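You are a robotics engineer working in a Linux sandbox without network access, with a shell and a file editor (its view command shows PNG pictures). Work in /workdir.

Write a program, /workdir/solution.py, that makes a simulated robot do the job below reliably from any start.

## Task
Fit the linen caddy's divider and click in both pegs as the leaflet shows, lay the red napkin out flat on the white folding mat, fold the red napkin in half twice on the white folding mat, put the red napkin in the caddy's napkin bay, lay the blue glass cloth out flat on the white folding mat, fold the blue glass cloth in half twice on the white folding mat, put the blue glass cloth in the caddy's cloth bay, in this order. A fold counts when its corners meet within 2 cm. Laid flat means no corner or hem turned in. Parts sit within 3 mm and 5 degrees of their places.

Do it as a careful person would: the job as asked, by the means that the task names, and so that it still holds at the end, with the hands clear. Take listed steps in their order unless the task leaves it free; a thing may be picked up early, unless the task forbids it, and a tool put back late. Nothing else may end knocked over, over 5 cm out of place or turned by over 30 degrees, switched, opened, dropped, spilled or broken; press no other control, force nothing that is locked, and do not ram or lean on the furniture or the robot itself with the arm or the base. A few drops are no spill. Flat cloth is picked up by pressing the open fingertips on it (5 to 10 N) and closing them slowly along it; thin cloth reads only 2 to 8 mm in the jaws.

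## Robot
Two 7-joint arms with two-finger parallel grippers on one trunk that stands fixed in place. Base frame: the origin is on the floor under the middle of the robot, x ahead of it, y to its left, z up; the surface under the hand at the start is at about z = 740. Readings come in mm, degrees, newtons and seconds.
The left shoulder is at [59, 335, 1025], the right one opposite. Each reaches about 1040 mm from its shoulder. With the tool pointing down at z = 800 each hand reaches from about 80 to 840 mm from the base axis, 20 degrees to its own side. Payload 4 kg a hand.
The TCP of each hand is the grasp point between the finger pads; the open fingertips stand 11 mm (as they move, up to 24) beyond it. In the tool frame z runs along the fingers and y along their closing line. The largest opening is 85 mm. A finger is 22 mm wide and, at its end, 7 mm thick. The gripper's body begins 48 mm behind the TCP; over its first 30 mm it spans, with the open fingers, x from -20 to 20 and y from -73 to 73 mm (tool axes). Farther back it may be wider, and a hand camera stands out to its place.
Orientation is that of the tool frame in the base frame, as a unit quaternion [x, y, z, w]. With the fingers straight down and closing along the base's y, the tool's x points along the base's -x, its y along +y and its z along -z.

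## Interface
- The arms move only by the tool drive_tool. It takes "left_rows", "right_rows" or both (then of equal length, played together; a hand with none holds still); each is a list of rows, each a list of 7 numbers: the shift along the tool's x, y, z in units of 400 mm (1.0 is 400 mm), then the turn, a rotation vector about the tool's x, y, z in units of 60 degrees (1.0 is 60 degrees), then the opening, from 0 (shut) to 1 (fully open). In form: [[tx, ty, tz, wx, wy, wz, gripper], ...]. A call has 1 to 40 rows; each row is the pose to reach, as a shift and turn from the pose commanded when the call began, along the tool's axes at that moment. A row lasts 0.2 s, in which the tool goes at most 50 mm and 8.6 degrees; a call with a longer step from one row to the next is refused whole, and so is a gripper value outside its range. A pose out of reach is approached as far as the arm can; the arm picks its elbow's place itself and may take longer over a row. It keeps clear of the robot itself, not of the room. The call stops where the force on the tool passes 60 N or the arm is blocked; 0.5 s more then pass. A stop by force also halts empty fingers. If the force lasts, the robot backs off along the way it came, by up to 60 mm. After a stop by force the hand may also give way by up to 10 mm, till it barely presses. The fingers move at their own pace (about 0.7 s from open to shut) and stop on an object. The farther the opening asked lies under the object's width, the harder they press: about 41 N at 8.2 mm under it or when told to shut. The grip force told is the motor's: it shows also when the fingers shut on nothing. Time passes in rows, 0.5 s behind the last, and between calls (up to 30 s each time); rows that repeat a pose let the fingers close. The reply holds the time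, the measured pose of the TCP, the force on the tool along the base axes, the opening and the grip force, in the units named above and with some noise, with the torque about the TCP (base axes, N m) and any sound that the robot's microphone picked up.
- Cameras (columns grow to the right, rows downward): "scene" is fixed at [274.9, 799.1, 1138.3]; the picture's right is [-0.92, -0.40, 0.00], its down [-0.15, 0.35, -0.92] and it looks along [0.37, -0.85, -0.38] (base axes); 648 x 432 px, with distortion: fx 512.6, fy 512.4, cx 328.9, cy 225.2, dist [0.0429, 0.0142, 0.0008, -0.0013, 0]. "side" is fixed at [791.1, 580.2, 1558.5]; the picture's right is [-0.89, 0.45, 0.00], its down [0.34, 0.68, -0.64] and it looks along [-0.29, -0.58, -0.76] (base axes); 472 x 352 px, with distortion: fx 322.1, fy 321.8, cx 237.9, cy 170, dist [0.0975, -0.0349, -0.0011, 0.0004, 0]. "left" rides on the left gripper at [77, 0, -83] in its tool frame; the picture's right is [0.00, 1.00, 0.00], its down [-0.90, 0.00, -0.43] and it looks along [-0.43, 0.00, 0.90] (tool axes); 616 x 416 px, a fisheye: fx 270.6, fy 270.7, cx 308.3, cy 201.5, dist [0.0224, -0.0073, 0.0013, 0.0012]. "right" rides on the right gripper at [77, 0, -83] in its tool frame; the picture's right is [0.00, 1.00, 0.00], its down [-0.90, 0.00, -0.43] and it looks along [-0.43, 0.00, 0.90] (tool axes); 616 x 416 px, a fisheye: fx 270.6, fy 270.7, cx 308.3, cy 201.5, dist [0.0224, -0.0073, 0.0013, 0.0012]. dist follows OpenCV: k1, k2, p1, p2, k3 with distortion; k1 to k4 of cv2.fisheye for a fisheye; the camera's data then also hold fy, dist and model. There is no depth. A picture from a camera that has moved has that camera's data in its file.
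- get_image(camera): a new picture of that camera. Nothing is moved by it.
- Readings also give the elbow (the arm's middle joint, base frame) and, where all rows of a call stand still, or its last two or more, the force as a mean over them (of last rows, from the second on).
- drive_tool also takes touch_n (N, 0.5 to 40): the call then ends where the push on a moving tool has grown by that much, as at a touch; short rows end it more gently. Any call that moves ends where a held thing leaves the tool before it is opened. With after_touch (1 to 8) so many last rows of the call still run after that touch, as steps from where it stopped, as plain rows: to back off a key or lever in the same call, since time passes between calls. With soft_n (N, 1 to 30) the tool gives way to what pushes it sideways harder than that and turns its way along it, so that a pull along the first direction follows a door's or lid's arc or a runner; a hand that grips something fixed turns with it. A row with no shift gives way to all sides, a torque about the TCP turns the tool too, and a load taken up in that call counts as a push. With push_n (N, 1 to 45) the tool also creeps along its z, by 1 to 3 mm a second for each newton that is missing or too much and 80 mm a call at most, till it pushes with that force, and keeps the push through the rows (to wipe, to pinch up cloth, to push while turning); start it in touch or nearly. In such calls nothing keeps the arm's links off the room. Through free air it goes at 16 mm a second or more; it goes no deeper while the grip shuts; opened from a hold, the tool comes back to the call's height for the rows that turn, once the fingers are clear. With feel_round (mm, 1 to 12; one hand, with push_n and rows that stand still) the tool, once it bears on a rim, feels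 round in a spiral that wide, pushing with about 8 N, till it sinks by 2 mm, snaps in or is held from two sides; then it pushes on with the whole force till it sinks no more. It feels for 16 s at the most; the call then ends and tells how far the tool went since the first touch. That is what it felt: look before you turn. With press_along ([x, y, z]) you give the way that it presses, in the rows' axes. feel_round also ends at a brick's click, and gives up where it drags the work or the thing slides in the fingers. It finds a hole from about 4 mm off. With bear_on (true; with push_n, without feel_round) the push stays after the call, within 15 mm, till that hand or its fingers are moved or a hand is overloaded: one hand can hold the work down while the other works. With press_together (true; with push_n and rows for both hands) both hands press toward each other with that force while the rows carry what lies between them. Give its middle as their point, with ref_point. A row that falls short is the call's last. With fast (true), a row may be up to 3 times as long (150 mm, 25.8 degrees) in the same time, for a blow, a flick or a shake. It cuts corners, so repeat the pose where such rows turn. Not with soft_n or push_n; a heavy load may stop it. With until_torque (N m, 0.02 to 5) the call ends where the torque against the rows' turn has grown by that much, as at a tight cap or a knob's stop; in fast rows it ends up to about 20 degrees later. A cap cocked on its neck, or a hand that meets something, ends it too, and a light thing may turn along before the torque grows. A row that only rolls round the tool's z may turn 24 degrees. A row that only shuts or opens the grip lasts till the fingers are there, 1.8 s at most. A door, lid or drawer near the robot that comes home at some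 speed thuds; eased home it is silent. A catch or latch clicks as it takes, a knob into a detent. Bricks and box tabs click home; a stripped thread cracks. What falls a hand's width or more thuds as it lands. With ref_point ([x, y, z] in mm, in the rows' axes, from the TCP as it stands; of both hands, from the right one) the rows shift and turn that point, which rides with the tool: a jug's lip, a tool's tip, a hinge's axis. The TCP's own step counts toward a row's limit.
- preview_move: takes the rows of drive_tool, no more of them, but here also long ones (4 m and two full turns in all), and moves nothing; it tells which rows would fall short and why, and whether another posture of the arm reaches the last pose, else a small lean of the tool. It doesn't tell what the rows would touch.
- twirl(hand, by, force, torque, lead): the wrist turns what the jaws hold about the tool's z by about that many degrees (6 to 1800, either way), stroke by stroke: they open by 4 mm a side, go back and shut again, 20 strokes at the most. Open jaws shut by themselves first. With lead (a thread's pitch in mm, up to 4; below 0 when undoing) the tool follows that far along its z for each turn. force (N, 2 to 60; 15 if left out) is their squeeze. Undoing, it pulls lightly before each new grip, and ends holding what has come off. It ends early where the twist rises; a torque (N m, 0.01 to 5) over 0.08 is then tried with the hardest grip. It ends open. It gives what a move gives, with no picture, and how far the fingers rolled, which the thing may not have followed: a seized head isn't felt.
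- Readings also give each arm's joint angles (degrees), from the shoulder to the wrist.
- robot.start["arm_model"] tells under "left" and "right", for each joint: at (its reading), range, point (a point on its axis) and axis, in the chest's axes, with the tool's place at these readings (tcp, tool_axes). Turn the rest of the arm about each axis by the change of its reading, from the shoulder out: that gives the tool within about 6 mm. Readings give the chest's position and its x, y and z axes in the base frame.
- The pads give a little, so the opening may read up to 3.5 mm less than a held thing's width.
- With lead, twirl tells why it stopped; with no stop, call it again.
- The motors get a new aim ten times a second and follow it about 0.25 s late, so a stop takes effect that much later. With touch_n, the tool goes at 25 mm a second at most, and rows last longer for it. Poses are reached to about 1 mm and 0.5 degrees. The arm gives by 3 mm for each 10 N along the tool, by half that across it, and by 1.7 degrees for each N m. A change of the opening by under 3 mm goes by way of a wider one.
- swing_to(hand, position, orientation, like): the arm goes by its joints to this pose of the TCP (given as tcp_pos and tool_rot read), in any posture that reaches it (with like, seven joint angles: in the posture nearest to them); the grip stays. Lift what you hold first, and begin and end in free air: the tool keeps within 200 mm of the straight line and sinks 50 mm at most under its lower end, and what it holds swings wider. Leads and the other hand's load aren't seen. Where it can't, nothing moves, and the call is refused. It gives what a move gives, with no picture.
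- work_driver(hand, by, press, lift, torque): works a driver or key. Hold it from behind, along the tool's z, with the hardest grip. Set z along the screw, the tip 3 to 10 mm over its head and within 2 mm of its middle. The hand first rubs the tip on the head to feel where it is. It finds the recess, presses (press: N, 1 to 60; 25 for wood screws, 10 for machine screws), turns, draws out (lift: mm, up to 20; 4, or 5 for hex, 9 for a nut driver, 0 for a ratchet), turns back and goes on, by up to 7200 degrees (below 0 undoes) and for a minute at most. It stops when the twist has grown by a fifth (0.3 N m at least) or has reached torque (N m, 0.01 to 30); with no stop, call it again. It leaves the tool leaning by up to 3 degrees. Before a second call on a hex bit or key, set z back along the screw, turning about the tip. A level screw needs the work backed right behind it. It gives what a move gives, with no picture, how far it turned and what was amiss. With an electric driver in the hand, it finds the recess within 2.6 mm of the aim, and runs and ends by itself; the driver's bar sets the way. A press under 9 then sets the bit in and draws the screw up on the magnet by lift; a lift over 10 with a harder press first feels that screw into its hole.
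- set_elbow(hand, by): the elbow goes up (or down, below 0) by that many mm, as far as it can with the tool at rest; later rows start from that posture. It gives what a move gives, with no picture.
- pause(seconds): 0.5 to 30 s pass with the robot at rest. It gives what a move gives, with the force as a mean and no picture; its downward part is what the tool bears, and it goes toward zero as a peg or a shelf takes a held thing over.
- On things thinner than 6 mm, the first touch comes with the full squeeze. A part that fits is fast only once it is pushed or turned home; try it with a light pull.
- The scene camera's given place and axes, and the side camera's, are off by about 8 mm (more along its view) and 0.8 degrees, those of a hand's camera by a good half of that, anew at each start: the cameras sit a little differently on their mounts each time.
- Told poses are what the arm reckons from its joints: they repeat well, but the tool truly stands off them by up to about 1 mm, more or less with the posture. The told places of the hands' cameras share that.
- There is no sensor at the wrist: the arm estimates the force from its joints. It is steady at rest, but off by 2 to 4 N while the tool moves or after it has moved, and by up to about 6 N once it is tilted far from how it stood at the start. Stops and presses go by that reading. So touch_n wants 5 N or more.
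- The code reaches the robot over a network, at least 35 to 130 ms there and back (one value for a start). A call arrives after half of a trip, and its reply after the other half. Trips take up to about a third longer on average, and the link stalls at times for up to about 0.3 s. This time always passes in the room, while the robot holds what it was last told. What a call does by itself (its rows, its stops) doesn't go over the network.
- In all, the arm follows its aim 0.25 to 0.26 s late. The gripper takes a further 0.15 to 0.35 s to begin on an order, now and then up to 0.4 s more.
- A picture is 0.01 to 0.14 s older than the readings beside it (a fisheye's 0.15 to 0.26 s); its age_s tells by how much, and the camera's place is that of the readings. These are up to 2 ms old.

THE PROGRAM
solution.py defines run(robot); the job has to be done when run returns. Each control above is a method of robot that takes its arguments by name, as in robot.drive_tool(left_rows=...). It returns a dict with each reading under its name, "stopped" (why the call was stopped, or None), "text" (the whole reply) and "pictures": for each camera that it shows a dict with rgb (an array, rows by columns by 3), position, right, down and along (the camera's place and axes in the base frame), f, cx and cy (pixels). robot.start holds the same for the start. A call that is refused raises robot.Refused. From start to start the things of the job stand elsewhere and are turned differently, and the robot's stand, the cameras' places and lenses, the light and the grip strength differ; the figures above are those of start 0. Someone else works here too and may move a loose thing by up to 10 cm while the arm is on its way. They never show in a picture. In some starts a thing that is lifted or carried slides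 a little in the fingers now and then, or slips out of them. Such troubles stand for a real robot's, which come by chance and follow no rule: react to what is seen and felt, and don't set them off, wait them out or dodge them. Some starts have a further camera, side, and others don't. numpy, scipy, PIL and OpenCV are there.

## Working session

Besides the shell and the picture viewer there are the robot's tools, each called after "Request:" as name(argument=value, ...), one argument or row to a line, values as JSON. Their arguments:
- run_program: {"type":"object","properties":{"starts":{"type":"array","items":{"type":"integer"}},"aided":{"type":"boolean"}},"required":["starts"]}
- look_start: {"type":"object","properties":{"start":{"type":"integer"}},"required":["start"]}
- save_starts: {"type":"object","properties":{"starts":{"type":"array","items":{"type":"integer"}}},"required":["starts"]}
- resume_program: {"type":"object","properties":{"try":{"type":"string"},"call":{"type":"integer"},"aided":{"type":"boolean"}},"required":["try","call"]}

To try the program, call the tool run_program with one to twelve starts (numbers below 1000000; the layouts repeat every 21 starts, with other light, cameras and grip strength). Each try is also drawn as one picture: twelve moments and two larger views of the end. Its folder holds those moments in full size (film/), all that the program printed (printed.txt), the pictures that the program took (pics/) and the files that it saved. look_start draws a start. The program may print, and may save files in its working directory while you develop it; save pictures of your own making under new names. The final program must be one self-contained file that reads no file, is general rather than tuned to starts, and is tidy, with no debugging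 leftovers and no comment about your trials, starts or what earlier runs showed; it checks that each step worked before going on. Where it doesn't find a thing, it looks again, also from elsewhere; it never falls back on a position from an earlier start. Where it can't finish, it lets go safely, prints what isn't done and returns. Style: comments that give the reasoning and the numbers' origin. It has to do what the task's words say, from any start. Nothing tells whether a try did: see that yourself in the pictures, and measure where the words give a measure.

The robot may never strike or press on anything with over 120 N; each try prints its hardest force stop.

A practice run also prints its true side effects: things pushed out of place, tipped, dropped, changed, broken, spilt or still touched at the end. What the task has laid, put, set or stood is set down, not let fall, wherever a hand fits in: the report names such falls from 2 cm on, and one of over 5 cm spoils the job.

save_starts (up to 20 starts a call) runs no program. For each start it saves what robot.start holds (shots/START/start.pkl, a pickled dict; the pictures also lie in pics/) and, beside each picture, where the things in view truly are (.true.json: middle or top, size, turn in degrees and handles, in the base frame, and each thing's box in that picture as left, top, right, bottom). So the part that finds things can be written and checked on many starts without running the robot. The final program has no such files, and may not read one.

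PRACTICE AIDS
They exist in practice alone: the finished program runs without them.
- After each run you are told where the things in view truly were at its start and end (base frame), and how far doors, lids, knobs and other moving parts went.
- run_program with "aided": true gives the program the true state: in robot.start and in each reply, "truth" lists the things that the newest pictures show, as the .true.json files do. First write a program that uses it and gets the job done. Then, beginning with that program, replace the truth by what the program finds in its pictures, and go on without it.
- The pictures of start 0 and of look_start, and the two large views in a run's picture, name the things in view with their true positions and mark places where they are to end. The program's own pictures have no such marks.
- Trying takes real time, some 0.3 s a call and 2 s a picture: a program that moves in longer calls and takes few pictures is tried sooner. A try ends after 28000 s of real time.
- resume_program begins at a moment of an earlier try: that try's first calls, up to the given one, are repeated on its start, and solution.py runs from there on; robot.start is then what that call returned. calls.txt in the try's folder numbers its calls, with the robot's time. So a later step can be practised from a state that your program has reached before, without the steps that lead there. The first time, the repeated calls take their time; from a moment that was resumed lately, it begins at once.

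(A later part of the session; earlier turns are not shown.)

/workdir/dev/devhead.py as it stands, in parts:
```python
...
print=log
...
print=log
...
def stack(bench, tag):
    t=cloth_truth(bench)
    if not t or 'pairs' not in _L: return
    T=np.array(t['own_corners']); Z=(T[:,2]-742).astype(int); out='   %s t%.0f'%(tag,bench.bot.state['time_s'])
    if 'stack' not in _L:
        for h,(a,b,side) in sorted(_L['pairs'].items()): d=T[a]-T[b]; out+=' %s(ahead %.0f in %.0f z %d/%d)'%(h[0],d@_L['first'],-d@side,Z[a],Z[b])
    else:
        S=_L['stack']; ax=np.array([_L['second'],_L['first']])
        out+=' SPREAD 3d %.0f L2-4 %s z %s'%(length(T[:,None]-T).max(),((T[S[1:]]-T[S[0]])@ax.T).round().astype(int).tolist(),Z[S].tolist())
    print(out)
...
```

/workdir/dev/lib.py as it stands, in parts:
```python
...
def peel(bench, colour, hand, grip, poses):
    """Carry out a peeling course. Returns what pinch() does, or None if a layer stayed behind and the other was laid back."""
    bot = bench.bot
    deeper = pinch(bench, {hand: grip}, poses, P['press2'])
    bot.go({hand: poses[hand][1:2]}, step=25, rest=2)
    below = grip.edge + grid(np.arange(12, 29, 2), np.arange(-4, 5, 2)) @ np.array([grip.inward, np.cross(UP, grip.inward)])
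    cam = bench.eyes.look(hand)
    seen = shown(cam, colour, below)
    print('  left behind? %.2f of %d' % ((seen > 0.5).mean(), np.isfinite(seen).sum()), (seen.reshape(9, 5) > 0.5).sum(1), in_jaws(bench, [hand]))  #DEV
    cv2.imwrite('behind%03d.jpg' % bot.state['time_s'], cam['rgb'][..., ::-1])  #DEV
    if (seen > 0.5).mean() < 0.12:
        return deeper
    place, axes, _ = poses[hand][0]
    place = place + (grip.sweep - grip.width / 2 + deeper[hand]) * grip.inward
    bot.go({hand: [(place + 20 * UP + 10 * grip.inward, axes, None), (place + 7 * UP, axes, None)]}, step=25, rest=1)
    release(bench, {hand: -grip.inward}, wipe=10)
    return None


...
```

View /workdir/view/a.png

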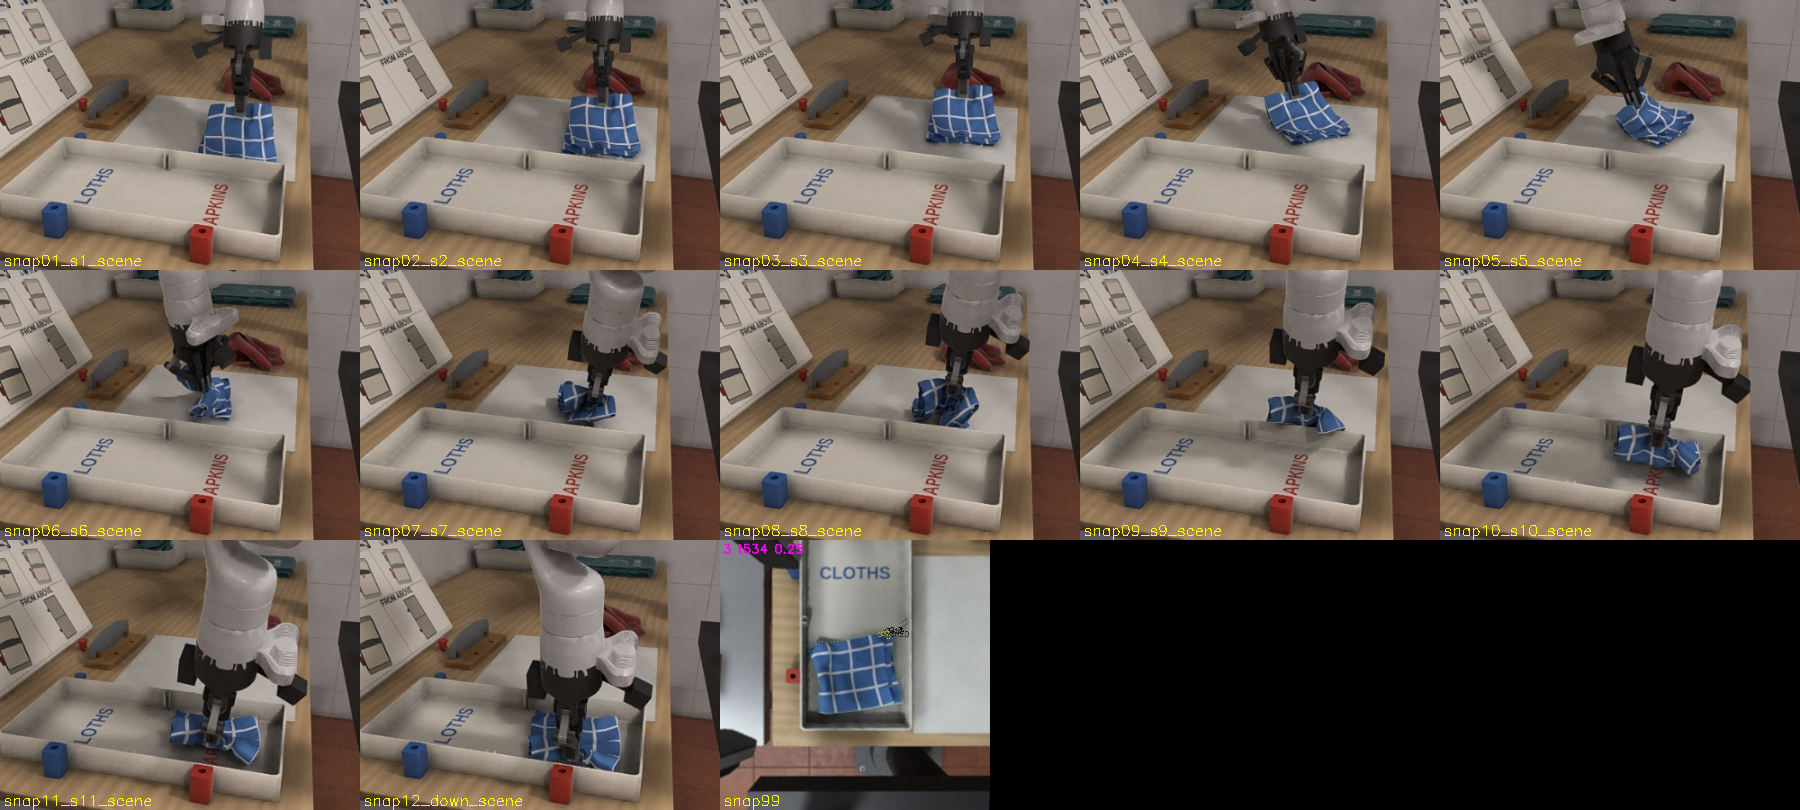

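```bash
cd /workdir; cat > dev/mc.py <<'EOF'
import numpy as np, itertools
rng=np.random.default_rng(0); N=4000
def sample(b1):
    p=np.zeros((N,4,2))
    p[:,1,0]=rng.normal(-4,6,N); p[:,2,0]=rng.normal(-9,8,N); p[:,3,0]=-16+0.3*(p[:,2,0]+9)+rng.normal(0,9,N)
    p[:,1,1]=rng.normal(b1,5,N); p[:,2,1]=rng.normal(-4,5,N); p[:,3,1]=rng.normal(-19,9,N)
    r=np.zeros((N,4,2)); r[:,1]=np.clip(rng.normal(.25,.12,(N,2)),0,1); r[:,2]=np.clip(rng.normal(.6,.15,(N,2)),0,1); r[:,3]=rng.normal(.95,.12,(N,2))
    z=np.c_[np.ones(N),np.abs(rng.normal(3,3,N)),rng.normal(9,5,N),rng.normal(11,3,N)]
    return p,r,z
def spread(p,r,z,d):
    q=p+r*d[:,None]; a=np.linalg.norm(q[:,:,None]-q[:,None],axis=-1); b=np.hypot(a,z[:,:,None]-z[:,None])
    return a.max((1,2)),b.max((1,2))
def rep(t,s): print('%-40s xy mean %.1f P20 %.2f | 3d mean %.1f P20 %.2f P25 %.2f'%(t,s[0].mean(),(s[0]<20).mean(),s[1].mean(),(s[1]<20).mean(),(s[1]<25).mean()))
for b1 in (3,-3):
    p,r,z=sample(b1); print('b1',b1)
    best=min(((spread(p,r,z,np.tile([a,b],(N,1)))[0].mean(),a,b) for a in range(10,30,2) for b in range(10,30,2))); rep('open %s'%(best[1:],),spread(p,r,z,np.tile(best[1:],(N,1))))
    ds=np.arange(0,45,1.); over=(p[...,None]+r[...,None]*ds).max(1)+rng.normal(0,1,(N,2,1))
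    def pol(G,lo,hi):
        hit=(over+0.0>np.array(G)[:,None]); d=np.where(hit.any(-1),hit.argmax(-1),44); return np.clip(d,lo,hi).astype(float)
    res=sorted((spread(p,r,z,pol((g0,g1),(l,l),(h,h1)))[0].mean(),g0,g1,l,h,h1) for g0 in (3,6,9) for g1 in (3,6,9,12) for l in (6,12,16) for h in (26,34) for h1 in (20,26))
    _,g0,g1,l,h,h1=res[0]; rep('outline %s'%(res[0][1:],),spread(p,r,z,pol((g0,g1),(l,l),(h,h1))))
    for s in (3,5):
      for t in (0,3): rep('L4 known s%d aim %d'%(s,t),spread(p,r,z,t-p[:,3]+rng.normal(0,s,(N,2))))
    # only L4 moves
    r2=r.copy(); r2[:,1:3]*=0.3; rep('L4 alone, known',spread(p,r2,z,-3-p[:,3]+rng.normal(0,3,(N,2))))
EOF
python3 dev/mc.py; grep -n "def feel" -A32 src_v13/*.py src_v12/*.py src_v11/*.py 2>/dev/null | cut -d- -f3- | head -60; grep -h "felt" runs/06[4-9]*/log.txt | head -40 | cut -c1-120
```

```text
b1 3
open (16, 20)                            xy mean 20.5 P20 0.52 | 3d mean 22.5 P20 0.39 P25 0.70
outline (3, 12, 16, 34, 26)              xy mean 20.2 P20 0.56 | 3d mean 22.3 P20 0.43 P25 0.72
L4 known s3 aim 0                        xy mean 17.9 P20 0.67 | 3d mean 20.2 P20 0.54 P25 0.82
L4 known s3 aim 3                        xy mean 18.2 P20 0.65 | 3d mean 20.5 P20 0.52 P25 0.81
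L4 known s5 aim 0                        xy mean 18.6 P20 0.62 | 3d mean 20.8 P20 0.50 P25 0.79
L4 known s5 aim 3                        xy mean 18.9 P20 0.60 | 3d mean 21.1 P20 0.47 P25 0.77
L4 alone, known                          xy mean 15.7 P20 0.80 | 3d mean 18.4 P20 0.67 P25 0.91
b1 -3
open (16, 18)                            xy mean 19.8 P20 0.55 | 3d mean 21.9 P20 0.43 P25 0.73
outline (6, 9, 12, 26, 26)               xy mean 19.3 P20 0.60 | 3d mean 21.3 P20 0.49 P25 0.76
L4 known s3 aim 0                        xy mean 17.0 P20 0.71 | 3d mean 19.5 P20 0.59 P25 0.84
L4 known s3 aim 3                        xy mean 17.7 P20 0.68 | 3d mean 20.2 P20 0.55 P25 0.80
L4 known s5 aim 0                        xy mean 17.7 P20 0.68 | 3d mean 20.1 P20 0.56 P25 0.82
L4 known s5 aim 3                        xy mean 18.3 P20 0.64 | 3d mean 20.7 P20 0.51 P25 0.79
L4 alone, known                          xy mean 14.4 P20 0.86 | 3d mean 17.5 P20 0.75 P25 0.94
   felt  | l 2.1 F1 | r 1.2 F5
   felt  | l 0.3 F0 [8, -26] | r 2.4 F6 [8]
   felt  | l 0.2 F6 [14, -20] | r 2.5 F6 [14]
   felt  | l 0.3 F6 [20, -14] | r 2.6 F7 [20]
   felt  | l 0.2 F7 [27, -6] | r 2.5 F5 [26]
   felt  | l 1.6 F6 [35, 1] | r 2.4 F6 [33]
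   felt  | l 0.5 F7 [-25, 7] | r 2.5 F6 [5]
   felt  | l 0.3 F6 [-19, 14] | r 2.5 F6 [11]
   felt  | l 0.4 F6 [-13, 20] | r 2.6 F7 [17]
   felt  | l 0.6 F2 [-6, 27] | r 2.7 F7 [24]
   felt  | l 0.4 F6 [1, 35] | r 3.0 F6 [32]
   felt  | l 2.0 F5 [7, 6] | r 3.3 F7 [38]
   felt  | l 0.4 F6 | r 0.1 F5
   felt  | l 1.8 F7 [-1, 9] | r 1.6 F9 [8, 5]
   felt  | l 2.0 F6 [0, 11] | r 1.8 F5 [10, 9]
   felt  | l 2.0 F5 [6, 18] | r 1.7 F6 [17, 16]
   felt  | l 1.6 F7 [13, 25] | r 1.6 F5 [24, 22]
   felt  | l 1.3 F6 [22, 32] | r 1.5 F7 [32, 26]
   felt  | l 1.5 F6 [32, 40] | r 1.4 F5 [42, 38]
   felt  | l 1.9 F5 [44, 52] | r 1.4 F7 [54, 50]
   felt  | l 0.8 F8 | r 0.6 F5
   felt  | l 2.1 F6 [7, -6] | r 0.4 F7 [-1, -39]
   felt  | l 2.8 F7 [16, -7] | r 3.3 F6 [-3, -7]
   felt  | l 2.7 F7 [12, 7] | r 1.8 F6 [6, -43]
   felt  | r 2.5 F6 [13, -36]
   felt  | l 0.6 F7 | r 0.2 F6
   felt  | l 2.0 F6 [9, -15] | r 0.6 F5 [-3, -47]
   felt  | l 2.4 F7 [7, -16] | r 3.1 F7 [-4, -10]
   felt  | l 2.6 F6 [16, -9] | r 1.8 F6 [6, -46]
   felt  | l 2.2 F6 [9, 1] | r 2.4 F5 [13, -40]
   felt  | l 2.5 F7 [16, 8]
   felt  | l 1.0 F7 | r 0.3 F5
   felt  | l 2.3 F5 [9, -11] | r 2.1 F6 [-5, -24]
   felt  | l 2.4 F7 [8, -12] | r 2.9 F7 [-6, -8]
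   felt  | l 3.0 F7 [16, -5] | r 2.8 F6 [24, -34]
   felt  | l 2.9 F7 [11, 4]
   felt  | l 0.8 F5 | r 0.3 F7
   felt  | l 1.4 F7 | r 0.2 F7
   felt  | l 1.2 F5 [-1, 9] | r 1.6 F6 [-1, 0]
   felt  | l 1.9 F6 [-2, 8] | r 1.3 F4 [-1, 0]
```

```bash
cd /workdir; for d in runs/080*; do echo "== ${d##*/}"; awk '/FLAT/{f=1} /laid t.*SPREAD/{print; exit} f' $d/log.txt | grep "^ONCE\|overs\|drawn\|laid t\|draw " | sed 's/sides \[[^]]*\] //; s/SPREAD //; s/, /,/g; s/^ *//; s/ahead //g; s/ z [-0-9]*\/[-0-9]*//g; s/ top.*//; s/\.0\([],]\)/\1/g; s/ t=*[0-9][0-9]*//; s/ in /,/g; s/draw [lr]-*[0-9]* \[ *\([-0-9]*\)[^]]*\] z[-0-9.]* grown \[ *\([-0-9.]*\)[^]]*\] \[[^]]*\]/d\1g\2/' | awk '/^d[-0-9]/{printf "%s ",$1; next} {printf "| %s ",$0}' | cut -c1-520; echo; done
```

```text
== 080_start3801
| laid l(-2,18) r(-6,-1) | ONCE l(21,12) r(4,-4) | overs [[2,6],[19,-0]] | ONCE l(6,7) r(5,-3) | overs [[3,5],[5,-0]] | laid 3d 38 L2-4 [[-1,5],[-5,4],[-22,-26]] z [3,5,12,13] 

== 080_start3825
| laid l(-18,26) r(-30,11) | ONCE l(-6,8) r(-11,2) | overs [[-0,4],[-0,-1]] d0g0. d4g2. d7g5. | drawn l(-6,6) r(-2,4) d0g0. d4g0.5 d6g1. d10g4.5 | drawn l(10,9) r(-2,4) | ONCE l(10,9) r(-2,4) | overs [[5,4],[7,-1]] | laid 3d 34 L2-4 [[-11,14],[-11,2],[-26,-12]] z [1,11,7,20] 

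== 080_start3851
| laid l(0,12) r(-5,4) | ONCE l(5,5) r(-5,-2) | overs [[-3,1],[1,-1]] d0g0. d3g0.5 d6g0.5 d9g0.5 d14g4.5 | drawn l(15,3) r(10,2) d3g0. d7g0.5 d8g1. d10g3.5 | drawn l(21,4) r(10,2) | ONCE l(21,4) r(10,2) | overs [[8,0],[16,-1]] | laid 3d 41 L2-4 [[-3,5],[-8,-8],[-18,-31]] z [1,1,20,12] 

== 080_start3865
| laid l(-21,6) r(8,24) | ONCE l(-4,-14) r(29,31) | overs [[3,17],[22,-1]] | ONCE l(-3,-3) r(16,16) | overs [[5,5],[10,-0]] | ONCE l(-2,-2) r(8,13) | overs [[5,3],[3,-0]] | laid 3d 44 L2-4 [[-4,2],[-12,1],[-30,-31]] z [3,1,7,10] 

== 080_start3899
| laid l(-10,12) r(-22,12) | ONCE l(-6,7) r(-9,-1) | overs [[-2,8],[-1,0]] d4g0. d6g0. d8g0.5 d11g0.5 d15g4. | drawn l(-2,5) r(4,-1) d0g0. d5g4. | drawn l(4,6) r(4,-1) | ONCE l(4,6) r(4,-1) | overs [[3,5],[3,-1]] | laid 3d 39 L2-4 [[-8,4],[-31,-19],[-21,-12]] z [1,10,15,8] 

== 080_start3925

== 080_start3931
| laid l(-21,23) r(-13,-9) | ONCE l(-6,10) r(-7,-17) | overs [[-2,14],[-1,-0]] | ONCE l(-11,4) r(-4,-11) | overs [[2,8],[-1,2]] d4g0. d7g0. d10g1.5 d14g5. | drawn l(-11,4) r(4,-9) d3g0. d6g0. d10g0. d13g1.5 d17g5.5 | drawn l(3,8) r(4,-14) | ONCE l(3,8) r(4,-14) | overs [[8,7],[4,-0]] | ONCE l(7,1) r(12,-11) | overs [[15,2],[3,1]] | ONCE l(7,1) r(3,-13) | overs [[7,7],[3,1]] d3g3. | drawn 3d 307 L2-4 [[13,4],[-291,10],[-294,0]] z [1,6,17,9] | ONCE l(10,3) r(4,-13) | overs [[7,6],[6,1]] 

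== 080_start3955
| laid l(-14,32) r(-18,2) | ONCE l(-10,5) r(-17,-1) | overs [[-1,2],[-0,0]] d1g0. d4g0. d7g0.5 d10g0.5 d13g1.5 d18g6. | drawn l(3,4) r(2,1) d-0g1. d3g5. | drawn l(13,6) r(2,1) | ONCE l(13,6) r(2,1) | overs [[4,1],[12,0]] | laid 3d 196 L2-4 [[-4,1],[-18,-3],[-157,-117]] z [3,6,5,13] 

== 080_start3979
| laid l(-11,25) r(-7,-3) | ONCE l(-5,17) r(-3,-6) | overs [[-3,5],[-4,3]] d0g0. d2g0.5 d6g2.5 | drawn l(-5,16) r(5,-3) d-0g0.5 d3g3.5 | drawn l(3,17) r(5,-3) | ONCE l(3,17) r(5,-3) | overs [[4,3],[5,2]] | laid 3d 33 L2-4 [[-3,6],[-14,-7],[-5,-25]] z [1,2,15,13] 

== 080_start4003
| laid l(-16,-3) r(-4,13) | ONCE l(-15,-8) r(0,11) | overs [[1,7],[0,-0]] d4g0. d7g0. d11g-0.5 d13g-1. d17g-1. d20g-0.5 | drawn l(-7,-6) r(3,7) d-1g0.5 d2g3.5 | drawn l(-7,-6) r(12,11) | ONCE l(-7,-6) r(12,11) | overs [[2,6],[10,-0]] | laid 3d 45 L2-4 [[1,-4],[-23,-6],[-22,-39]] z [5,4,8,11] 

== 080_start4027
| laid l(-36,14) r(-13,17) | ONCE l(-27,4) r(-11,15) | overs [[-1,5],[-8,-1]] d0g0. d3g0. d7g0.5 d10g0.5 d13g1. d17g1. d20g1. d24g1.5 d28g3. d30g6.5 | drawn l(3,5) r(-14,9) d0g0. d4g0. d7g0.5 d11g0.5 d14g0.5 d18g0.5 d23g6. | drawn l(-1,6) r(12,12) | ONCE l(-1,6) r(12,12) | overs [[4,5],[1,-1]] | laid 3d 29 L2-4 [[-6,-3],[1,-10],[-7,-25]] z [1,18,22,14] 

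== 080_start4037
| laid l(-32,13) r(-5,13) | ONCE l(-16,-0) r(7,6) | overs [[-1,4],[-0,6]] | ONCE l(-19,-5) r(8,6) | overs [[-1,8],[1,5]] d4g0. d7g1.5 d11g4.5 | drawn l(-10,-2) r(11,3) d4g3. | drawn l(-10,-3) r(15,3) | ONCE l(-10,-3) r(15,3) | overs [[-1,6],[8,4]] | laid 3d 47 L2-4 [[3,-17],[-1,-9],[-20,-42]] z [1,15,13,6] 
```

```bash
cd /workdir; tail -3 runs/080_start3955/calls.txt | cut -c1-300; for d in runs/07[4-7]* runs/080*; do grep -B3 -A6 "left behind" $d/log.txt | grep "pinched\|left behind\|over pitch\|laid t" | sed "s/over pitch.*\] lean \[[^]]*\]/over/; s/SPREAD 3d//; s/L2-4.*//; s/pinched \[('//; s/'//g; s/lean//; s/left behind? /lb /; s/ of [0-9]* \[[^]]*\]//; s/, /,/g" | awk '/^ *[lr],/{sub(/\)\].*/,"")} {printf "%s |",$0}' | tr -s ' ' | cut -c1-230 | sed "s/^/${d: -4}/" ; echo; done | grep .
```

```text
224 482.6 s drive_tool
225 489.0 s drive_tool
226 489.1 s get_image
2793 l,W50,0,2.4 | lb 0.00 l:c3[-13,1,-1] l:c0[2,0,22] | r,W40,0,2.4 | over l:c3[-15,1,-2] l:c0[6,-1,24] l:c1[-1,-42,9] r:c3[-65,-65,-20] | laid t352 41 |
2815 l,W36,0,1.6 | lb 0.58 l:c0[1,0,4] |
2838 l,W41,0,2.5 | lb 0.00 l:c1[2,0,5] l:c0[-2,0,13] | r,W40,-15,2.5 | over l:c1[1,-1,5] l:c0[-1,-1,13] l:c3[4,24,7] l:c2[0,40,-6] r:c1[-51,69,-36] | laid t360 37 |
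2860 l,W50,0,1.9 | lb 0.00 l:c0[-1,1,4] l:c1[6,0,11] | r,W40,0,1.5 | over l:c0[-2,0,4] l:c1[5,-1,11] r:c0[-63,72,-19] | laid t363 35 |
2974 r,W41,-3,2.6 | lb 0.00 r:c2[-1,-1,3] r:c3[6,-1,24] | l,W40,-19,3.2 | over r:c2[-2,0,3] r:c3[9,0,24] r:c1[-5,36,-2] r:c0[-6,41,4] l:c2[-50,59,-53] | laid t307 31 |
2998 r,W50,-4,2.4 | lb 0.00 r:c3[5,1,-1] r:c2[2,0,18] | l,W40,-19,2.0 | over r:c3[4,0,-2] r:c2[4,-1,20] r:c1[2,-44,-2] l:c3[-53,-66,-50] | laid t416 48 |
3066 l,W42,3,2.0 | lb 1.00 l:c3[-34,12,-11] |
3092 l,W42,-3,2.9 | lb 0.00 l:c3[-6,2,-3] l:c0[11,1,12] | r,W40,4,2.9 | over l:c3[-6,1,-3] l:c0[16,0,12] l:c1[3,-41,1] r:c3[-74,-73,-19] | laid t322 44 |
3109 r,W42,0,2.5 | lb 0.00 r:c3[7,-1,2] r:c2[-8,-1,-1] | l,W40,-16,2.5 | over r:c3[6,0,2] r:c2[-9,0,0] r:c1[-11,34,13] r:c0[6,42,11] l:c2[-56,56,-51] | laid t376 43 |
3166 r,W42,0,1.6 | lb 0.69 r:c2[1,-1,8] | r,W51,0,2.0 | lb 0.00 r:c1[-9,10,-6] r:c2[3,1,16] | l,W40,0,2.0 | over r:c1[-10,10,-6] r:c2[7,1,17] l:c1[-49,-61,-33] | laid t436 58 |
3175 l,W42,0,2.1 | lb 0.00 l:c0[-1,0,-1] l:c1[7,0,22] | r,W40,0,2.8 | over l:c0[-1,-1,-2] l:c1[8,0,22] r:c0[-51,62,-34] | laid t340 39 |
3195 r,W42,0,1.5 | lb 0.22 r:c2[2,0,5] | l,W40,0,1.9 | over r:c2[3,1,5] r:c3[5,-43,-6] l:c2[-70,-74,-29] | laid t348 193 |
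3230 l,W42,-3,2.1 | lb 0.36 l:c0[8,1,1] | l,W51,3,3.1 | lb 0.00 l:c0[3,1,5] l:c3[-13,1,-1] | r,W40,3,2.3 | over l:c0[5,1,5] l:c3[-14,1,-1] r:c3[-66,-63,-24] | laid t388 49 |
3269 l,W42,0,2.5 | lb 0.27 l:c1[-10,1,11] | r,W40,-11,2.8 | over l:c1[-11,-1,10] r:c1[-38,-65,-26] | laid t507 90 |
3295 l,W42,0,1.9 | lb 0.93 l:c1[8,0,4] | l,W51,0,2.7 | lb 0.00 l:c0[-2,0,10] l:c1[5,0,12] | r,W40,0,1.6 | over l:c0[-2,0,10] l:c1[3,0,12] r:c0[-59,75,-28] | laid t444 41 |
3342 r,W50,0,3.2 | lb 0.00 r:c3[1,0,-1] r:c0[5,0,20] | l,W40,0,3.2 | over r:c3[-2,1,-1] r:c0[10,0,24] r:c1[5,-43,-4] l:c3[-60,-80,-36] | laid t379 36 |
3364 l,W50,0,2.8 | lb 0.00 l:c3[-3,1,5] l:c0[-4,0,8] | r,W40,8,1.6 | over l:c3[-4,1,4] l:c0[-5,0,7] l:c2[-2,-44,7] r:c3[-63,-72,-20] | laid t405 39 |
3410 l,W50,0,1.9 | lb 0.00 l:c0[-1,0,1] l:c1[4,-1,0] | r,W40,0,1.7 | over l:c0[-3,0,1] l:c1[3,-1,-1] l:c2[-3,43,1] r:c0[-57,73,-36] | laid t317 34 |
3433 l,W50,-7,2.4 | lb 0.00 l:c2[3,0,3] l:c3[3,0,8] | r,W40,-23,2.0 | over l:c2[1,0,1] l:c3[3,0,8] r:c2[-61,-57,-41] | laid t354 34 |
3500 l,W50,-4,7.5 | lb 0.93 l:c3[6,3,3] |
3545 l,W50,0,2.0 | lb 0.00 l:c2[-5,0,-1] l:c3[4,0,32] | r,W40,-12,0.0 | r,W49,-11,0.0 | r,W58,-11,0.0 |
3571 l,W50,0,1.9 | lb 0.89 l:c1[20,-9,25] |
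3594 l,W50,0,2.0 | lb 0.00 l:c0[-1,0,2] l:c1[-6,0,3] | r,W40,0,2.4 | over l:c0[-3,0,2] l:c1[-7,0,3] r:c1[-48,65,-28] | laid t408 36 |
3616 l,W50,0,2.0 | lb 0.00 l:c1[-6,-8,-2] l:c0[-1,-1,18] | r,W40,0,2.0 | over l:c1[-7,-9,-2] l:c0[2,0,19] l:c3[1,42,6] r:c1[-43,70,-29] | laid t448 42 |
3638 r,W50,0,3.3 | lb 0.00 r:c1[3,2,0] r:c2[0,0,19] | l,W40,-40,2.4 | over r:c1[2,0,1] r:c2[2,-1,19] r:c3[-1,-27,5] r:c0[-9,-36,1] l:c1[-9,-67,-77] | laid t358 31 |
3662 l,W50,0,2.2 | lb 0.00 l:c1[-5,1,-1] l:c2[-3,1,6] | r,W40,-8,2.2 | over l:c1[-6,1,-1] l:c2[-4,1,6] l:c3[-3,-36,5] l:c0[-7,-41,10] r:c1[-64,-62,-30] | laid t431 45 |
3707 l,W50,0,2.0 | lb 0.00 l:c3[-9,1,-1] l:c0[4,0,18] | r,W40,-20,2.3 | over l:c3[-10,0,-2] l:c0[6,-1,20] l:c1[0,-41,9] r:c3[-50,-61,-33] | laid t420 38 |
3752 l,W50,-4,2.4 | lb 0.00 l:c1[1,0,-1] l:c2[-1,-1,19] | r,W40,-11,2.4 | over l:c1[-1,2,-1] l:c2[0,0,21] l:c3[-5,-32,7] r:c1[-58,-71,-39] | laid t326 44 |
3797 l,W50,-3,2.3 | lb 0.00 l:c0[1,0,1] l:c3[-4,9,-7] | r,W40,-7,2.1 | over l:c0[-1,0,0] l:c3[-2,12,-6] l:c1[-5,-36,10] r:c3[-42,-74,-33] | laid t395 43 |
3801 l,W50,0,2.4 | lb 0.00 l:c3[-6,0,0] l:c0[6,0,7] | r,W40,0,2.8 | over l:c3[-7,0,0] l:c0[7,-1,8] l:c2[-5,-43,3] r:c3[-58,-65,-33] | laid t288 38 |
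3825 l,W50,0,2.1 | lb 0.00 l:c0[-2,0,2] l:c3[-3,0,28] | r,W40,0,2.3 | over l:c0[-4,0,2] l:c3[-2,1,28] l:c2[1,44,7] r:c0[-52,64,-31] | laid t343 34 |
3851 l,W50,0,2.3 | lb 0.00 l:c0[0,0,6] l:c3[-14,1,-1] | r,W40,0,2.3 | over l:c0[2,0,6] l:c3[-15,1,-2] l:c2[-12,-43,2] r:c3[-63,-66,-20] | laid t297 41 |
3865 l,W50,0,2.3 | lb 0.00 l:c3[-5,-2,-1] l:c0[15,-1,17] | r,W40,-4,2.7 | over l:c3[-7,-1,-1] l:c0[18,0,17] l:c1[6,42,-6] l:c2[-2,44,-5] r:c3[-45,57,-44] | laid t469 44 |
3899 l,W50,0,2.7 | lb 0.00 l:c3[5,1,-1] l:c0[1,1,11] | r,W40,-8,3.1 | over l:c3[5,0,-1] l:c0[1,1,11] l:c2[-1,-40,10] r:c3[-59,-77,-40] | laid t380 39 |
3931 r,W50,-3,2.0 | lb 0.60 r:c3[6,0,25] |
3955 r,W50,0,1.6 | lb 0.00 r:c2[5,0,16] r:c1[-10,14,-5] | l,W40,0,2.4 | over r:c2[4,0,16] r:c3[-2,-44,-4] l:c2[-67,-86,-25] | laid t330 196 |
3979 l,W50,0,2.7 | lb 0.00 l:c3[8,0,4] l:c0[-6,1,12] | r,W40,-7,2.7 | over l:c3[9,0,5] l:c0[-8,0,12] l:c1[-6,-42,-1] l:c2[0,-44,2] r:c0[-61,-77,-34] | laid t335 33 |
4003 l,W50,0,2.0 | lb 0.00 l:c3[-11,0,-2] l:c0[9,0,10] | r,W40,0,2.4 | over l:c0[9,0,10] l:c3[-13,-2,-3] l:c1[-5,40,-4] l:c2[-2,42,-2] r:c3[-54,56,-34] | laid t400 45 |
4027 l,W50,0,2.5 | lb 0.00 l:c0[5,-1,8] l:c1[-7,0,8] | r,W40,0,2.5 | over l:c0[4,0,8] l:c1[-9,-1,8] l:c3[-2,35,9] l:c2[1,43,-6] r:c1[-44,63,-28] | laid t390 29 |
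4037 r,W50,0,2.5 | lb 0.00 r:c1[-13,1,0] r:c2[12,0,22] | l,W40,-35,2.1 | over r:c1[-12,1,1] r:c2[14,0,23] r:c3[-3,-24,13] r:c0[4,-40,-4] l:c1[-18,-51,-69] | laid t443 47 |
```

```bash
cd /workdir; cat src/79_parts.py | grep -v "#DEV"; head -12 src/10_geometry.py
```

```text
# ---------------------------------------------------------------- loose parts

HANDOVER = np.array([540.0, 0, 900])
PEG_OPENING = 38.0  # 8 mm to spare on each side of a cap


def set_down(bench):
    """After a setback: put a part that is still held down on the mat, and lift the hands clear.

    Returns where the part is likely to be."""
    bot = bench.bot
    around = min((bot.tips(h) for h in HANDS), key=lambda tips: tips[2])
    for hand in sorted(HANDS, key=lambda h: (bot.holding(h), -bot.opening(h))):
        if bot.holding(hand) and not all(bot.holding(h) for h in HANDS):
            bench.alone(hand)
            place, axes = bot.arm[hand].easy(bench.on_mat(0, 0, MAT_TOP + 60), yaw_and_lean(bot.axes(hand))[0], TIP)
            bot.travel({hand: (place, axes, None)})
            bot.move(hand, place - 60 * UP, step=6, touch_n=8)
            around = bot.tips(hand)
        if bot.place(hand)[2] < 880 or bot.holding(hand):
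            place, axes, opening = bot.place(hand), bot.axes(hand), min(bot.opening(hand) + 14, bot.FULL)
            bot.drive({hand: [(place - back * axes[:, 2], axes, opening) for back in (0, 0, 0, 30, 60)]})
    return around


def rake(bench, point):
    """Slide a part that the fingers can't get round away from the walls beside it."""
    paths = point + np.array([heading(a) for a in range(0, 360, 20)])[:, None] * np.arange(6, 55, 8)[:, None]
    room = clearance(paths + TIP * UP, tool(0), 0, bench.obstacles())
    path = paths[np.argmax(np.minimum(room, 25).sum(1))]
    nudge(bench, [(path[0], path[-1] - path[0])], unit(path[-1] - path[0]), 6)


def press_home(bench, hand, top, force):
    """Press on a part's top with the shut fingertips. Returns by how much it then stands higher than told."""
    bot = bench.bot
    axes = bot.arm[hand].easy(top, yaw_and_lean(bot.axes(hand))[0], TIP)[1]
    place = touching(top, axes)
    bot.go({hand: [(bot.place(hand) + 35 * UP, None, None), (place + 28 * UP, axes, 0), (place + 16 * UP, axes, 0)]}, rest=2)
    bot.move(hand, place - 8 * UP, step=4, touch_n=force)
    excess = (bot.place(hand) - place)[2]
    bot.move(hand, place + 40 * UP)
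    return excess


# ---------------------------------------------------------------- divider

def arch_grip(middle, plate, lean):
    """The hand's pose on the divider's arch. The fingers reach 20 mm down, to 5 mm over its middle."""
    axes = plate @ tool(0, lean)
    return middle + 5 * plate[:, 2] - TIP * axes[:, 2], axes


def in_slot(caddy, rise=0, shift=0, tilt=0):
    """The divider's middle and axes over its seat. A tilt turns it about the bottom corner that comes lowest."""
    plate, corner = np.array([caddy.y, -caddy.x, UP]).T, np.array([np.copysign(94, tilt), 0, -25])
    tilted = plate @ turn([0, 1, 0], tilt)
    return caddy.middle + (25 + rise) * UP + shift * caddy.y + (plate - tilted) @ corner, tilted


def slot_slack(bench, hand, lean, tilt=0):
    return min(bench.bot.arm[hand].slack(*arch_grip(*in_slot(bench.caddy, *pose), lean)) for pose in ((0,), (55,), (40, 0, tilt)))


def from_two_sides(bench, point, height, back):
    """Two pictures of a point, by the hand that gets at it more easily."""
    def yaws(hand):
        return [bearing(bench.bot.arm[hand].outward(point)) + side * np.array([35, 20, 50, 80]) for side in (1, -1)]

    def merit(hand):
        slack = min(bench.bot.arm[hand].slack(*bench.bot.viewing(hand, point, height, each, back)[:2]) for each in yaws(hand))
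        return min(slack, 15) + 5 * (SIDE[hand] * point[1] > 0)

    hand = max(HANDS, key=merit)
    bench.alone(hand)
    return [bench.eyes.view(hand, point, height, yaws=each, back=back) for each in yaws(hand)]


def locate_divider(bench):
    """The divider's pose on its holder, from close by; None if it doesn't stand there."""
    rough = find_divider(bench.overview, bench.on_mat(230, 0), 160, ON_HOLDER)
    target, way = (bench.on_mat(230, 0), bearing(bench.mat_axes[:, 0])) if rough is None else (rough[:3], rough[3] - 90)
    bench.alone('right')
    pose = find_divider([bench.eyes.view('right', target, 190, yaws=[way], back=120, learn=True)], target, 150, ON_HOLDER)
    if pose is not None:
        along, behind = heading(pose[3]), heading(pose[3] - 90)
        bench.holder = [(pose[:3] - 17 * behind - 75 * along, pose[:3] - 17 * behind + 75 * along, 35, HOLDER_TOP),
                        (pose[:3] - 78 * along, pose[:3] + 78 * along, 12, HOLDER_TOP + 14)]
    return pose


def seek_divider(bench, around):
    """The pose of a divider that has been dropped near a point, or has slid on from there."""
    for target in [at(around, MAT_TOP), bench.caddy.middle, bench.mat, bench.on_mat(280, 120), bench.on_mat(250, -150)]:
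        pose = find_divider(from_two_sides(bench, target, 280, 60), target, 200, ANY_LIE + ON_HOLDER)
        if pose is not None and any(length((pose[:3] - (one + other) / 2)[:2]) < 35 for one, other, *_ in bench.holder[1:]):
            standing = locate_divider(bench)
            if standing is not None:
                return standing
        if pose is not None:
            pose, score = fitted(DIVIDER_SHAPE, from_two_sides(bench, pose[:3], 190, 70), 'grey', [pose], (3, 3, 3, 2, 2, 6))
            if score > 0.5:
                return pose
    raise Setback('the divider is not to be seen')


def take_standing(bench, pose):
    """Grip the upright divider by its arch. Returns the hand and its lean along the plate."""
    bot = bench.bot
    plate = pose_axes(pose) @ turn(UP, 180 * (heading(pose[3]) @ bench.caddy.y < 0))

    def hand_at(lean, pitch):
        return arch_grip(pose[:3], plate @ turn([1, 0, 0], -pitch), lean)

    def merit(hand, lean, pitch):
        place, axes = hand_at(lean, pitch)
        slack = min(slot_slack(bench, hand, lean), *(bot.arm[hand].slack(place + rise * UP, axes) for rise in (0, 55)))
        return min(slack, 5) - 0.02 * abs(lean - 15) - 0.6 * pitch - (hand == 'left')

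    # Leaning along the plate is free. Pitching rocks the holder, so it is only for a far-off divider.
    hand, lean, pitch = max(itertools.product(HANDS, range(-20, 46, 5), range(0, 13, 2)), key=lambda option: merit(*option))
    place, axes = hand_at(lean, pitch)
    if clearance(place, axes, 22, bench.caddy.obstacles()[:4]) < 0:
        rake(bench, pose[:3] + 25 * UP)
        raise Setback('the fingers could not get round the divider')
    bench.alone(hand)
    bot.travel({hand: (place + 45 * UP, axes, 22)}, rest=2)
    # Seen edge on, a divider that has been moved meanwhile leaves bare table.
    found, score = fitted(DIVIDER_SHAPE, [bench.eyes.look(hand)], 'grey', [pose], (3, 0, 0, 1, 0, 0))
    if score < 0.2:
        raise Setback('the divider is not where it was')
    bot.go({hand: [(place, axes, 22)] * 2 + [(place, axes, 0)]}, step=25, rest=3)
    if not 2 < bot.opening(hand) < 7:
        raise Setback('the fingers missed the divider')
    bot.move(hand, place + 45 * UP, step=12)
    return hand, lean


def take_lying(bench, pose):
    """Pick the divider up across its width and hand it over, arch up. Returns like take_standing()."""
    bot, options = bench.bot, []
    for giver, facing, lean in itertools.product(HANDS, (0, 180), range(-20, 21, 10)):
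        # Held out with its length ahead and rolled by 45 degrees, it offers each hand an easy way in.
        plate, held = pose_axes(pose), turn([1, 0, 0], 45 * SIDE[giver])
        plate = plate @ turn(UP, 180 * (plate[2, 1] * SIDE[giver] < 0))
        axes = turn([1, 0, 0], -90 * SIDE[giver]) @ tool(facing, lean)
        # It is gripped 52 mm off its middle, which leaves the arch free. There it is 48 mm wide.
        place = np.array([52, 0, -1.0]) - (finger_reach(48) - 1.5) * axes[:, 2] + 11 * abs(axes[1, 0]) * np.array([0, SIDE[giver], 0])
        first, last = (pose[:3] + plate @ place, plate @ axes), (HANDOVER + held @ place, held @ axes)
        slack = min(bot.arm[giver].slack(*each) for each in (first, (first[0] + 60 * UP, first[1]), last))
        room = clearance(*first, 62, bench.obstacles())
        options.append((min(slack, 10) + 5 * min(room - 1, 0) - 0.2 * abs(lean), min(slack, room), giver, first, last, held))
    _, room, giver, (place, axes), last, held = max(options, key=lambda option: option[0])
    if room < 0 or abs(axes[2, 1]) > 0.35:
        rake(bench, pose[:3] + 40 * pose_axes(pose)[:, 0])
        raise Setback('the fingers could not get round the divider')
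    taker = HANDS[giver == 'left']
    bench.alone(giver)
    bot.travel({giver: (place + 50 * UP, axes, 62)})
    bot.move(giver, place + 5 * UP, step=20, rest=1)
    # Only the fingers' last 3 mm get hold of a plate that lies flat, so they feel for the table.
    if pose[2] < bench.floor(pose[:3]) + 6:
        bot.move(giver, place - 8 * UP, step=3, touch_n=6)
        place = bot.place(giver) + 2.5 * UP
    bot.go({giver: [(place, axes, 62), (place, axes, 0)]}, rest=3)
    if not 40 < bot.opening(giver) < 53:
        raise Setback('the fingers missed the divider')
    bot.move(giver, place + 50 * UP, step=15)
    bot.travel({giver: (*last, None)}, level=HANDOVER[2])
    lean = max(range(0, 46, 5), key=lambda lean: min(slot_slack(bench, taker, lean), 5) - 0.02 * abs(lean - 15))
    place, axes = arch_grip(HANDOVER, held, lean)
    bot.travel({taker: (place + 70 * held[:, 2], axes, 24)}, level=HANDOVER[2])
    bot.go({taker: [(place, axes, 24), (place, axes, 0)]}, step=15, rest=3)
    if not 2 < bot.opening(taker) < 7:
        raise Setback('the second hand missed the divider')
    bot.drive({giver: [(last[0] - back * last[1][:, 2], last[1], 66) for back in (0, 0, 0, 0, 20, 50, 90)]})
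    bench.alone(taker)
    return taker, lean


def insert_divider(bench, hand, lean):
    """Lower the held divider into the slot and press it home."""
    bot = bench.bot

    def hand_at(*pose):
        return *arch_grip(*in_slot(bench.caddy, *pose), lean), None

    # The rim is 36 mm over the floor; 30 mm more clear it even if the plate has turned in the fingers.
    bot.travel({hand: hand_at(66)}, rest=2, level=890)
    if not bot.holding(hand):
        raise Setback('it slid from the fingers')
    seen = find_caddy([bench.eyes.look(hand, learn=bench.caddy.middle)], bench.caddy.middle, 300)
    if seen is None or length(seen.middle - bench.caddy.middle) > 8:
        bench.measure_caddy(hand)
        bot.travel({hand: hand_at(66)}, level=890)
    else:
        bench.caddy = Caddy(*((seen.socket(colour) + bench.caddy.socket(colour)) / 2 for colour in ('red', 'blue')))
    # The plate has only 2 mm of play at each end, less than the cameras are sure of. So one end dips
    # in first and goes up to its wall, which the light caddy yields to; then the other end must fit.
    end = 1 if slot_slack(bench, hand, lean, 7) > -3 else -1
    bot.go({hand: [hand_at(44, -3.5 * end, 7 * end)]}, step=20, rest=1)
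    bot.go({hand: [hand_at(27, -3.5 * end, 7 * end), hand_at(27, 6.5 * end, 7 * end), hand_at(27, 5 * end, 0),
                   hand_at(-4, 4.5 * end, 0)]}, step=5, touch_n=10)
    seat = hand_at(0, 4.5 * end)[0]
    # A plate that has slid down in the fingers leaves the hand a little high, one on the rim 18 mm or more.
    if bot.place(hand)[2] > seat[2] + 10:
        bot.push(hand, 10, feel_round=4)
        if bot.place(hand)[2] > seat[2] + 10:
            raise Setback("the divider won't go into its slot")
    bot.move(hand, opening=25, rest=1)
    bench.caddy = bench.caddy.shifted(at(bot.place(hand) - hand_at(0)[0], 0))
    return press_home(bench, hand, at(bench.caddy.middle, CADDY_FLOOR + 50), 14)


def divider_seated(bench):
    """Whether it shows in the slot from above; beside the slot's ribs it would be 6 mm off."""
    cam = bench.measure_caddy()
    seat = np.r_[in_slot(bench.caddy)[0], bearing(bench.caddy.y), 0, 0]
    pose, score = fitted(DIVIDER_SHAPE, [cam], 'grey', [seat], (3, 0, 0, 2, 0, 0))
    return score > 0.35 and length((pose - seat)[:3]) + 1.6 * abs(pose[3] - seat[3]) < 4.5


def fit_divider(bench):
    bench.measure_caddy()
    around = None
    for _ in range(7):
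        try:
            pose = locate_divider(bench) if around is None else None
            if pose is None:
                pose = seek_divider(bench, bench.on_mat(230, 0) if around is None else around)
            hand, lean = (take_standing if pose_axes(pose)[2, 2] > 0.88 else take_lying)(bench, pose)
            around = bench.caddy.middle
            if insert_divider(bench, hand, lean) < 3 and divider_seated(bench):
                return
        except Setback as trouble:
            print('Fitting the divider: %s.' % trouble)
            lost = set_down(bench)
            around = None if around is None else lost
            bench.measure_caddy()
    raise Setback("the divider isn't in its slot")


# ---------------------------------------------------------------- pegs

def peg_grip(bench, pose, goal, point):
    """The best grip that takes a peg from one pose to another, `point` mm up its axis.

    Returns the least room that it leaves, the hand, and the hand's first and last pose."""
    start, end = pose_axes(pose), pose_axes(goal)
    # The fingers close across the peg's axis, so a turn about the closing line stands it up.
    yaws = np.arange(0, 360, 15) if pose[4] != PEG_LYING else pose[3] + np.arange(0, 360, 180 if point else 90)
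    yaws, leans, shifts = grid(yaws, np.arange(-45, 56, 5), (0, -5, 5)).T
    axes = tool(yaws, leans)
    # The peg sits 10 mm up the pads, unless that would put a finger's corner into the table.
    tips = pose[:3] + point * start[:, 2] + 10.5 * axes[..., 2] + shifts[:, None] * axes[..., 0]
    tips[:, 2] = np.maximum(tips[:, 2], bench.floor(pose[:3]) + 2 + 11 * np.abs(axes[:, 2, 0]))
    places = tips - TIP * axes[..., 2]
    turns = (turn(end[:, 2], np.arange(0, 360, 15)) @ end @ start.T)[:, None]
    ends, lasts = goal[:3] + (turns @ (places - pose[:3])[..., None])[..., 0], turns @ axes
    room = np.minimum(clearance(places, axes, PEG_OPENING, bench.obstacles()) - 1,
                      np.where((np.abs(lasts[..., 2, 1]) < 0.15) & (lasts[..., 2, 2] < -0.57), 5, -100))
    options = []
    for hand, arm in bench.bot.arm.items():
        merit, least = 3 * room - 0.5 * np.abs(shifts), room
        for place, rot in ((places, axes), (ends, lasts)):
            slack = np.minimum(arm.slack(place, rot), arm.slack(place + 55 * UP, rot))
            lean = np.degrees(np.arcsin(rot[..., 2, 0]))
            merit = merit + (np.minimum(slack, 20) - 0.03 * np.abs(arm.wrist(place, rot)[3]) - 0.05 * np.abs(lean - 15)
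                             - 0.3 * np.maximum(np.abs(lean - 5) - 35, 0))
            least = np.minimum(least, slack)
        merit = merit + 10 * np.minimum(least, 0)
        spin, k = np.unravel_index(merit.argmax(), merit.shape)
        options.append((merit[spin, k], least[spin, k], hand, (places[k], axes[k]), (ends[spin, k], lasts[spin, k])))
    return max(options, key=lambda option: option[0])[1:]


def locate_peg(bench, colour, around, ruled_out):
    """The peg's pose from close by. It is sought around a point first, or in the first pictures of the table."""
    ruled_out = ruled_out + [bench.caddy.socket(colour)]
    places = [around] + [bench.on_mat(x, y) for x, y in ((30, 300), (0, 0), (250, 120), (220, -150), (40, 520), (-50, -250))]
    for target in places:
        if target is None:
            pose = find_peg(bench.overview, colour, bench.on_mat(100, 50), 450, bench.floor, ruled_out)
        else:
            pose = find_peg(from_two_sides(bench, at(target, MAT_TOP), 290, 20), colour, target, 260, bench.floor, ruled_out)
        if pose is not None:
            pose = find_peg(from_two_sides(bench, pose[:3], 190, 70), colour, pose, 130, bench.floor, ruled_out)
        if pose is not None:
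            return pose
    return None


def take_peg(bench, colour, pose, hand, place, axes):
    bot = bench.bot
    bench.alone(hand)
    bot.travel({hand: (place + 45 * UP, axes, PEG_OPENING)}, rest=2)
    found, score = fitted(peg_silhouette, [bench.eyes.look(hand)], colour, [pose], (3, 3, 0, 0, 0, 0))
    if score < 0.25 or length((found - pose)[:2]) > 7:
        raise Setback('the %s peg is not where it was' % colour)
    bot.go({hand: [(place, axes, PEG_OPENING)] * 2 + [(place, axes, 0)]}, step=25, rest=3)
    if not 13 < bot.opening(hand) < 31:
        raise Setback('the fingers missed the %s peg' % colour)
    bot.move(hand, at(place, CADDY_RIM + 75), step=30)


def insert_peg(bench, colour, hand, offset, axes):
    """Feel the held peg into its socket. `offset` leads from the socket to the hand's last place.

    Returns whether it was heard to snap in."""
    bot = bench.bot
    for radius in (5, 8, 11):
        # 45 mm over its seat the stem clears the divider and the other peg, and the socket shows below it.
        socket = bench.caddy.socket(colour)
        bot.travel({hand: (socket + offset + 45 * UP, axes, None)}, rest=2, level=860)
        shifts = [place - socket for _, place in spots(bench.eyes.look(hand), colour, socket, 40, CADDY_RIM, 4.5, True)]
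        shift = min(shifts, key=length, default=None)
        if shift is None or length(shift) > 6:
            bench.measure_caddy(hand)
            socket = bench.caddy.socket(colour)
            bot.travel({hand: (socket + offset + 45 * UP, axes, None)}, level=860)
        else:
            socket = socket + shift / 2
        bot.move(hand, socket + offset + 16 * UP, step=20, rest=1)
        snaps = bot.snaps
        reply = bot.push(hand, 20, feel_round=radius)
        if not bot.holding(hand):
            raise Setback('it slid from the fingers')
        if bot.snaps > snaps or (bot.place(hand) - socket - offset)[2] < 1.5:
            bot.move(hand, opening=PEG_OPENING, rest=1)
            return bot.snaps > snaps
    raise Setback("the %s peg won't go into its socket" % colour)


def peg_seated(bench, colour, hand, snapped):
    """Press on the cap to feel its height. A peg that is wedged askew stands 2 mm high and is rocked home."""
    bot, top = bench.bot, at(bench.caddy.socket(colour), CADDY_RIM + 20)
    snaps, excess = bot.snaps, press_home(bench, hand, top, 18)
    if -3 < excess < 9 and (excess > 1.4 or not snapped and bot.snaps == snaps):
        place, axes = touching(top, bot.axes(hand)), bot.axes(hand)
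        bot.move(hand, place + (excess + 3) * UP, step=20)
        circle = [place + excess * UP + min(a / 40, 4, (760 - a) / 40) * heading(a) for a in np.r_[0, 0, 0, 0:761:25]]
        bot.drive({hand: [(point, axes, 0) for point in circle]}, push_n=22, press_along=(axes.T @ -UP).tolist())
        excess = press_home(bench, hand, top, 18)
    return -3 < excess < (2 if snapped or bot.snaps > snaps else 1.2)


def fit_peg_home(bench, colour):
    bot, around, ruled_out, missed = bench.bot, None, [], []
    for _ in range(9):
        try:
            pose = locate_peg(bench, colour, around, ruled_out)
            if pose is None:
                # Nowhere to be seen, it has dropped into its socket or is stuck in it.
                bench.alone('left')
                bot.travel({'left': (*bot.arm['left'].easy(bench.caddy.socket(colour) + 60 * UP, 0, TIP), 0)})
                if peg_seated(bench, colour, 'left', False):
                    return bench.pegged.append(colour)
                pose = np.r_[bench.caddy.socket(colour) + 8 * UP, 0, 0, 0]
            around, socket = pose[:3], bench.caddy.socket(colour)
            room, hand, first, last = peg_grip(bench, pose, np.r_[socket + 6 * UP, 0, 0, 0], 11.5)
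            if room >= 0:
                take_peg(bench, colour, pose, hand, *first)
                snapped = insert_peg(bench, colour, hand, last[0] - socket, last[1])
                around = socket
                if peg_seated(bench, colour, hand, snapped):
                    return bench.pegged.append(colour)
                continue
            # No single grip will do, so it goes to the mat first, with its cap toward the left shoulder if it lies.
            goal = np.r_[bench.on_mat(-20, 60, MAT_TOP + 14), bearing(-bot.arm['left'].outward(bench.mat)), 0, 0]
            goal[[2, 4]] += (-4.3, PEG_LYING) if pose[4] else 0
            room, hand, first, last = peg_grip(bench, pose, goal, 0)
            if room < 0:
                rake(bench, pose[:3] + (10 if pose[4] == PEG_LYING else 14) * UP)
                continue
            take_peg(bench, colour, pose, hand, *first)
            bot.travel({hand: (last[0] + 18 * UP, last[1], None)})
            bot.move(hand, last[0], step=5, touch_n=6)
            bot.go({hand: [(None, None, PEG_OPENING)] * 3 + [(last[0] + 50 * UP, None, None)]})
            around = goal[:3]
        except Setback as trouble:
            print('Fitting the %s peg: %s.' % (colour, trouble))
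            # What escapes the fingers twice at one place is not the peg.
            if around is not None and 'slid' not in str(trouble):
                ruled_out += [point for point in missed if length(point - around) < 3]
                missed.append(around)
            around = set_down(bench)
            bench.measure_caddy()
    raise Setback("the %s peg isn't in its socket" % colour)
import collections
import itertools

import numpy as np
import cv2
from scipy import ndimage, optimize
from scipy.spatial.transform import Rotation

HANDS = ('left', 'right')
SIDE = {'left': 1, 'right': -1}
UP = np.array([0.0, 0.0, 1.0])
```

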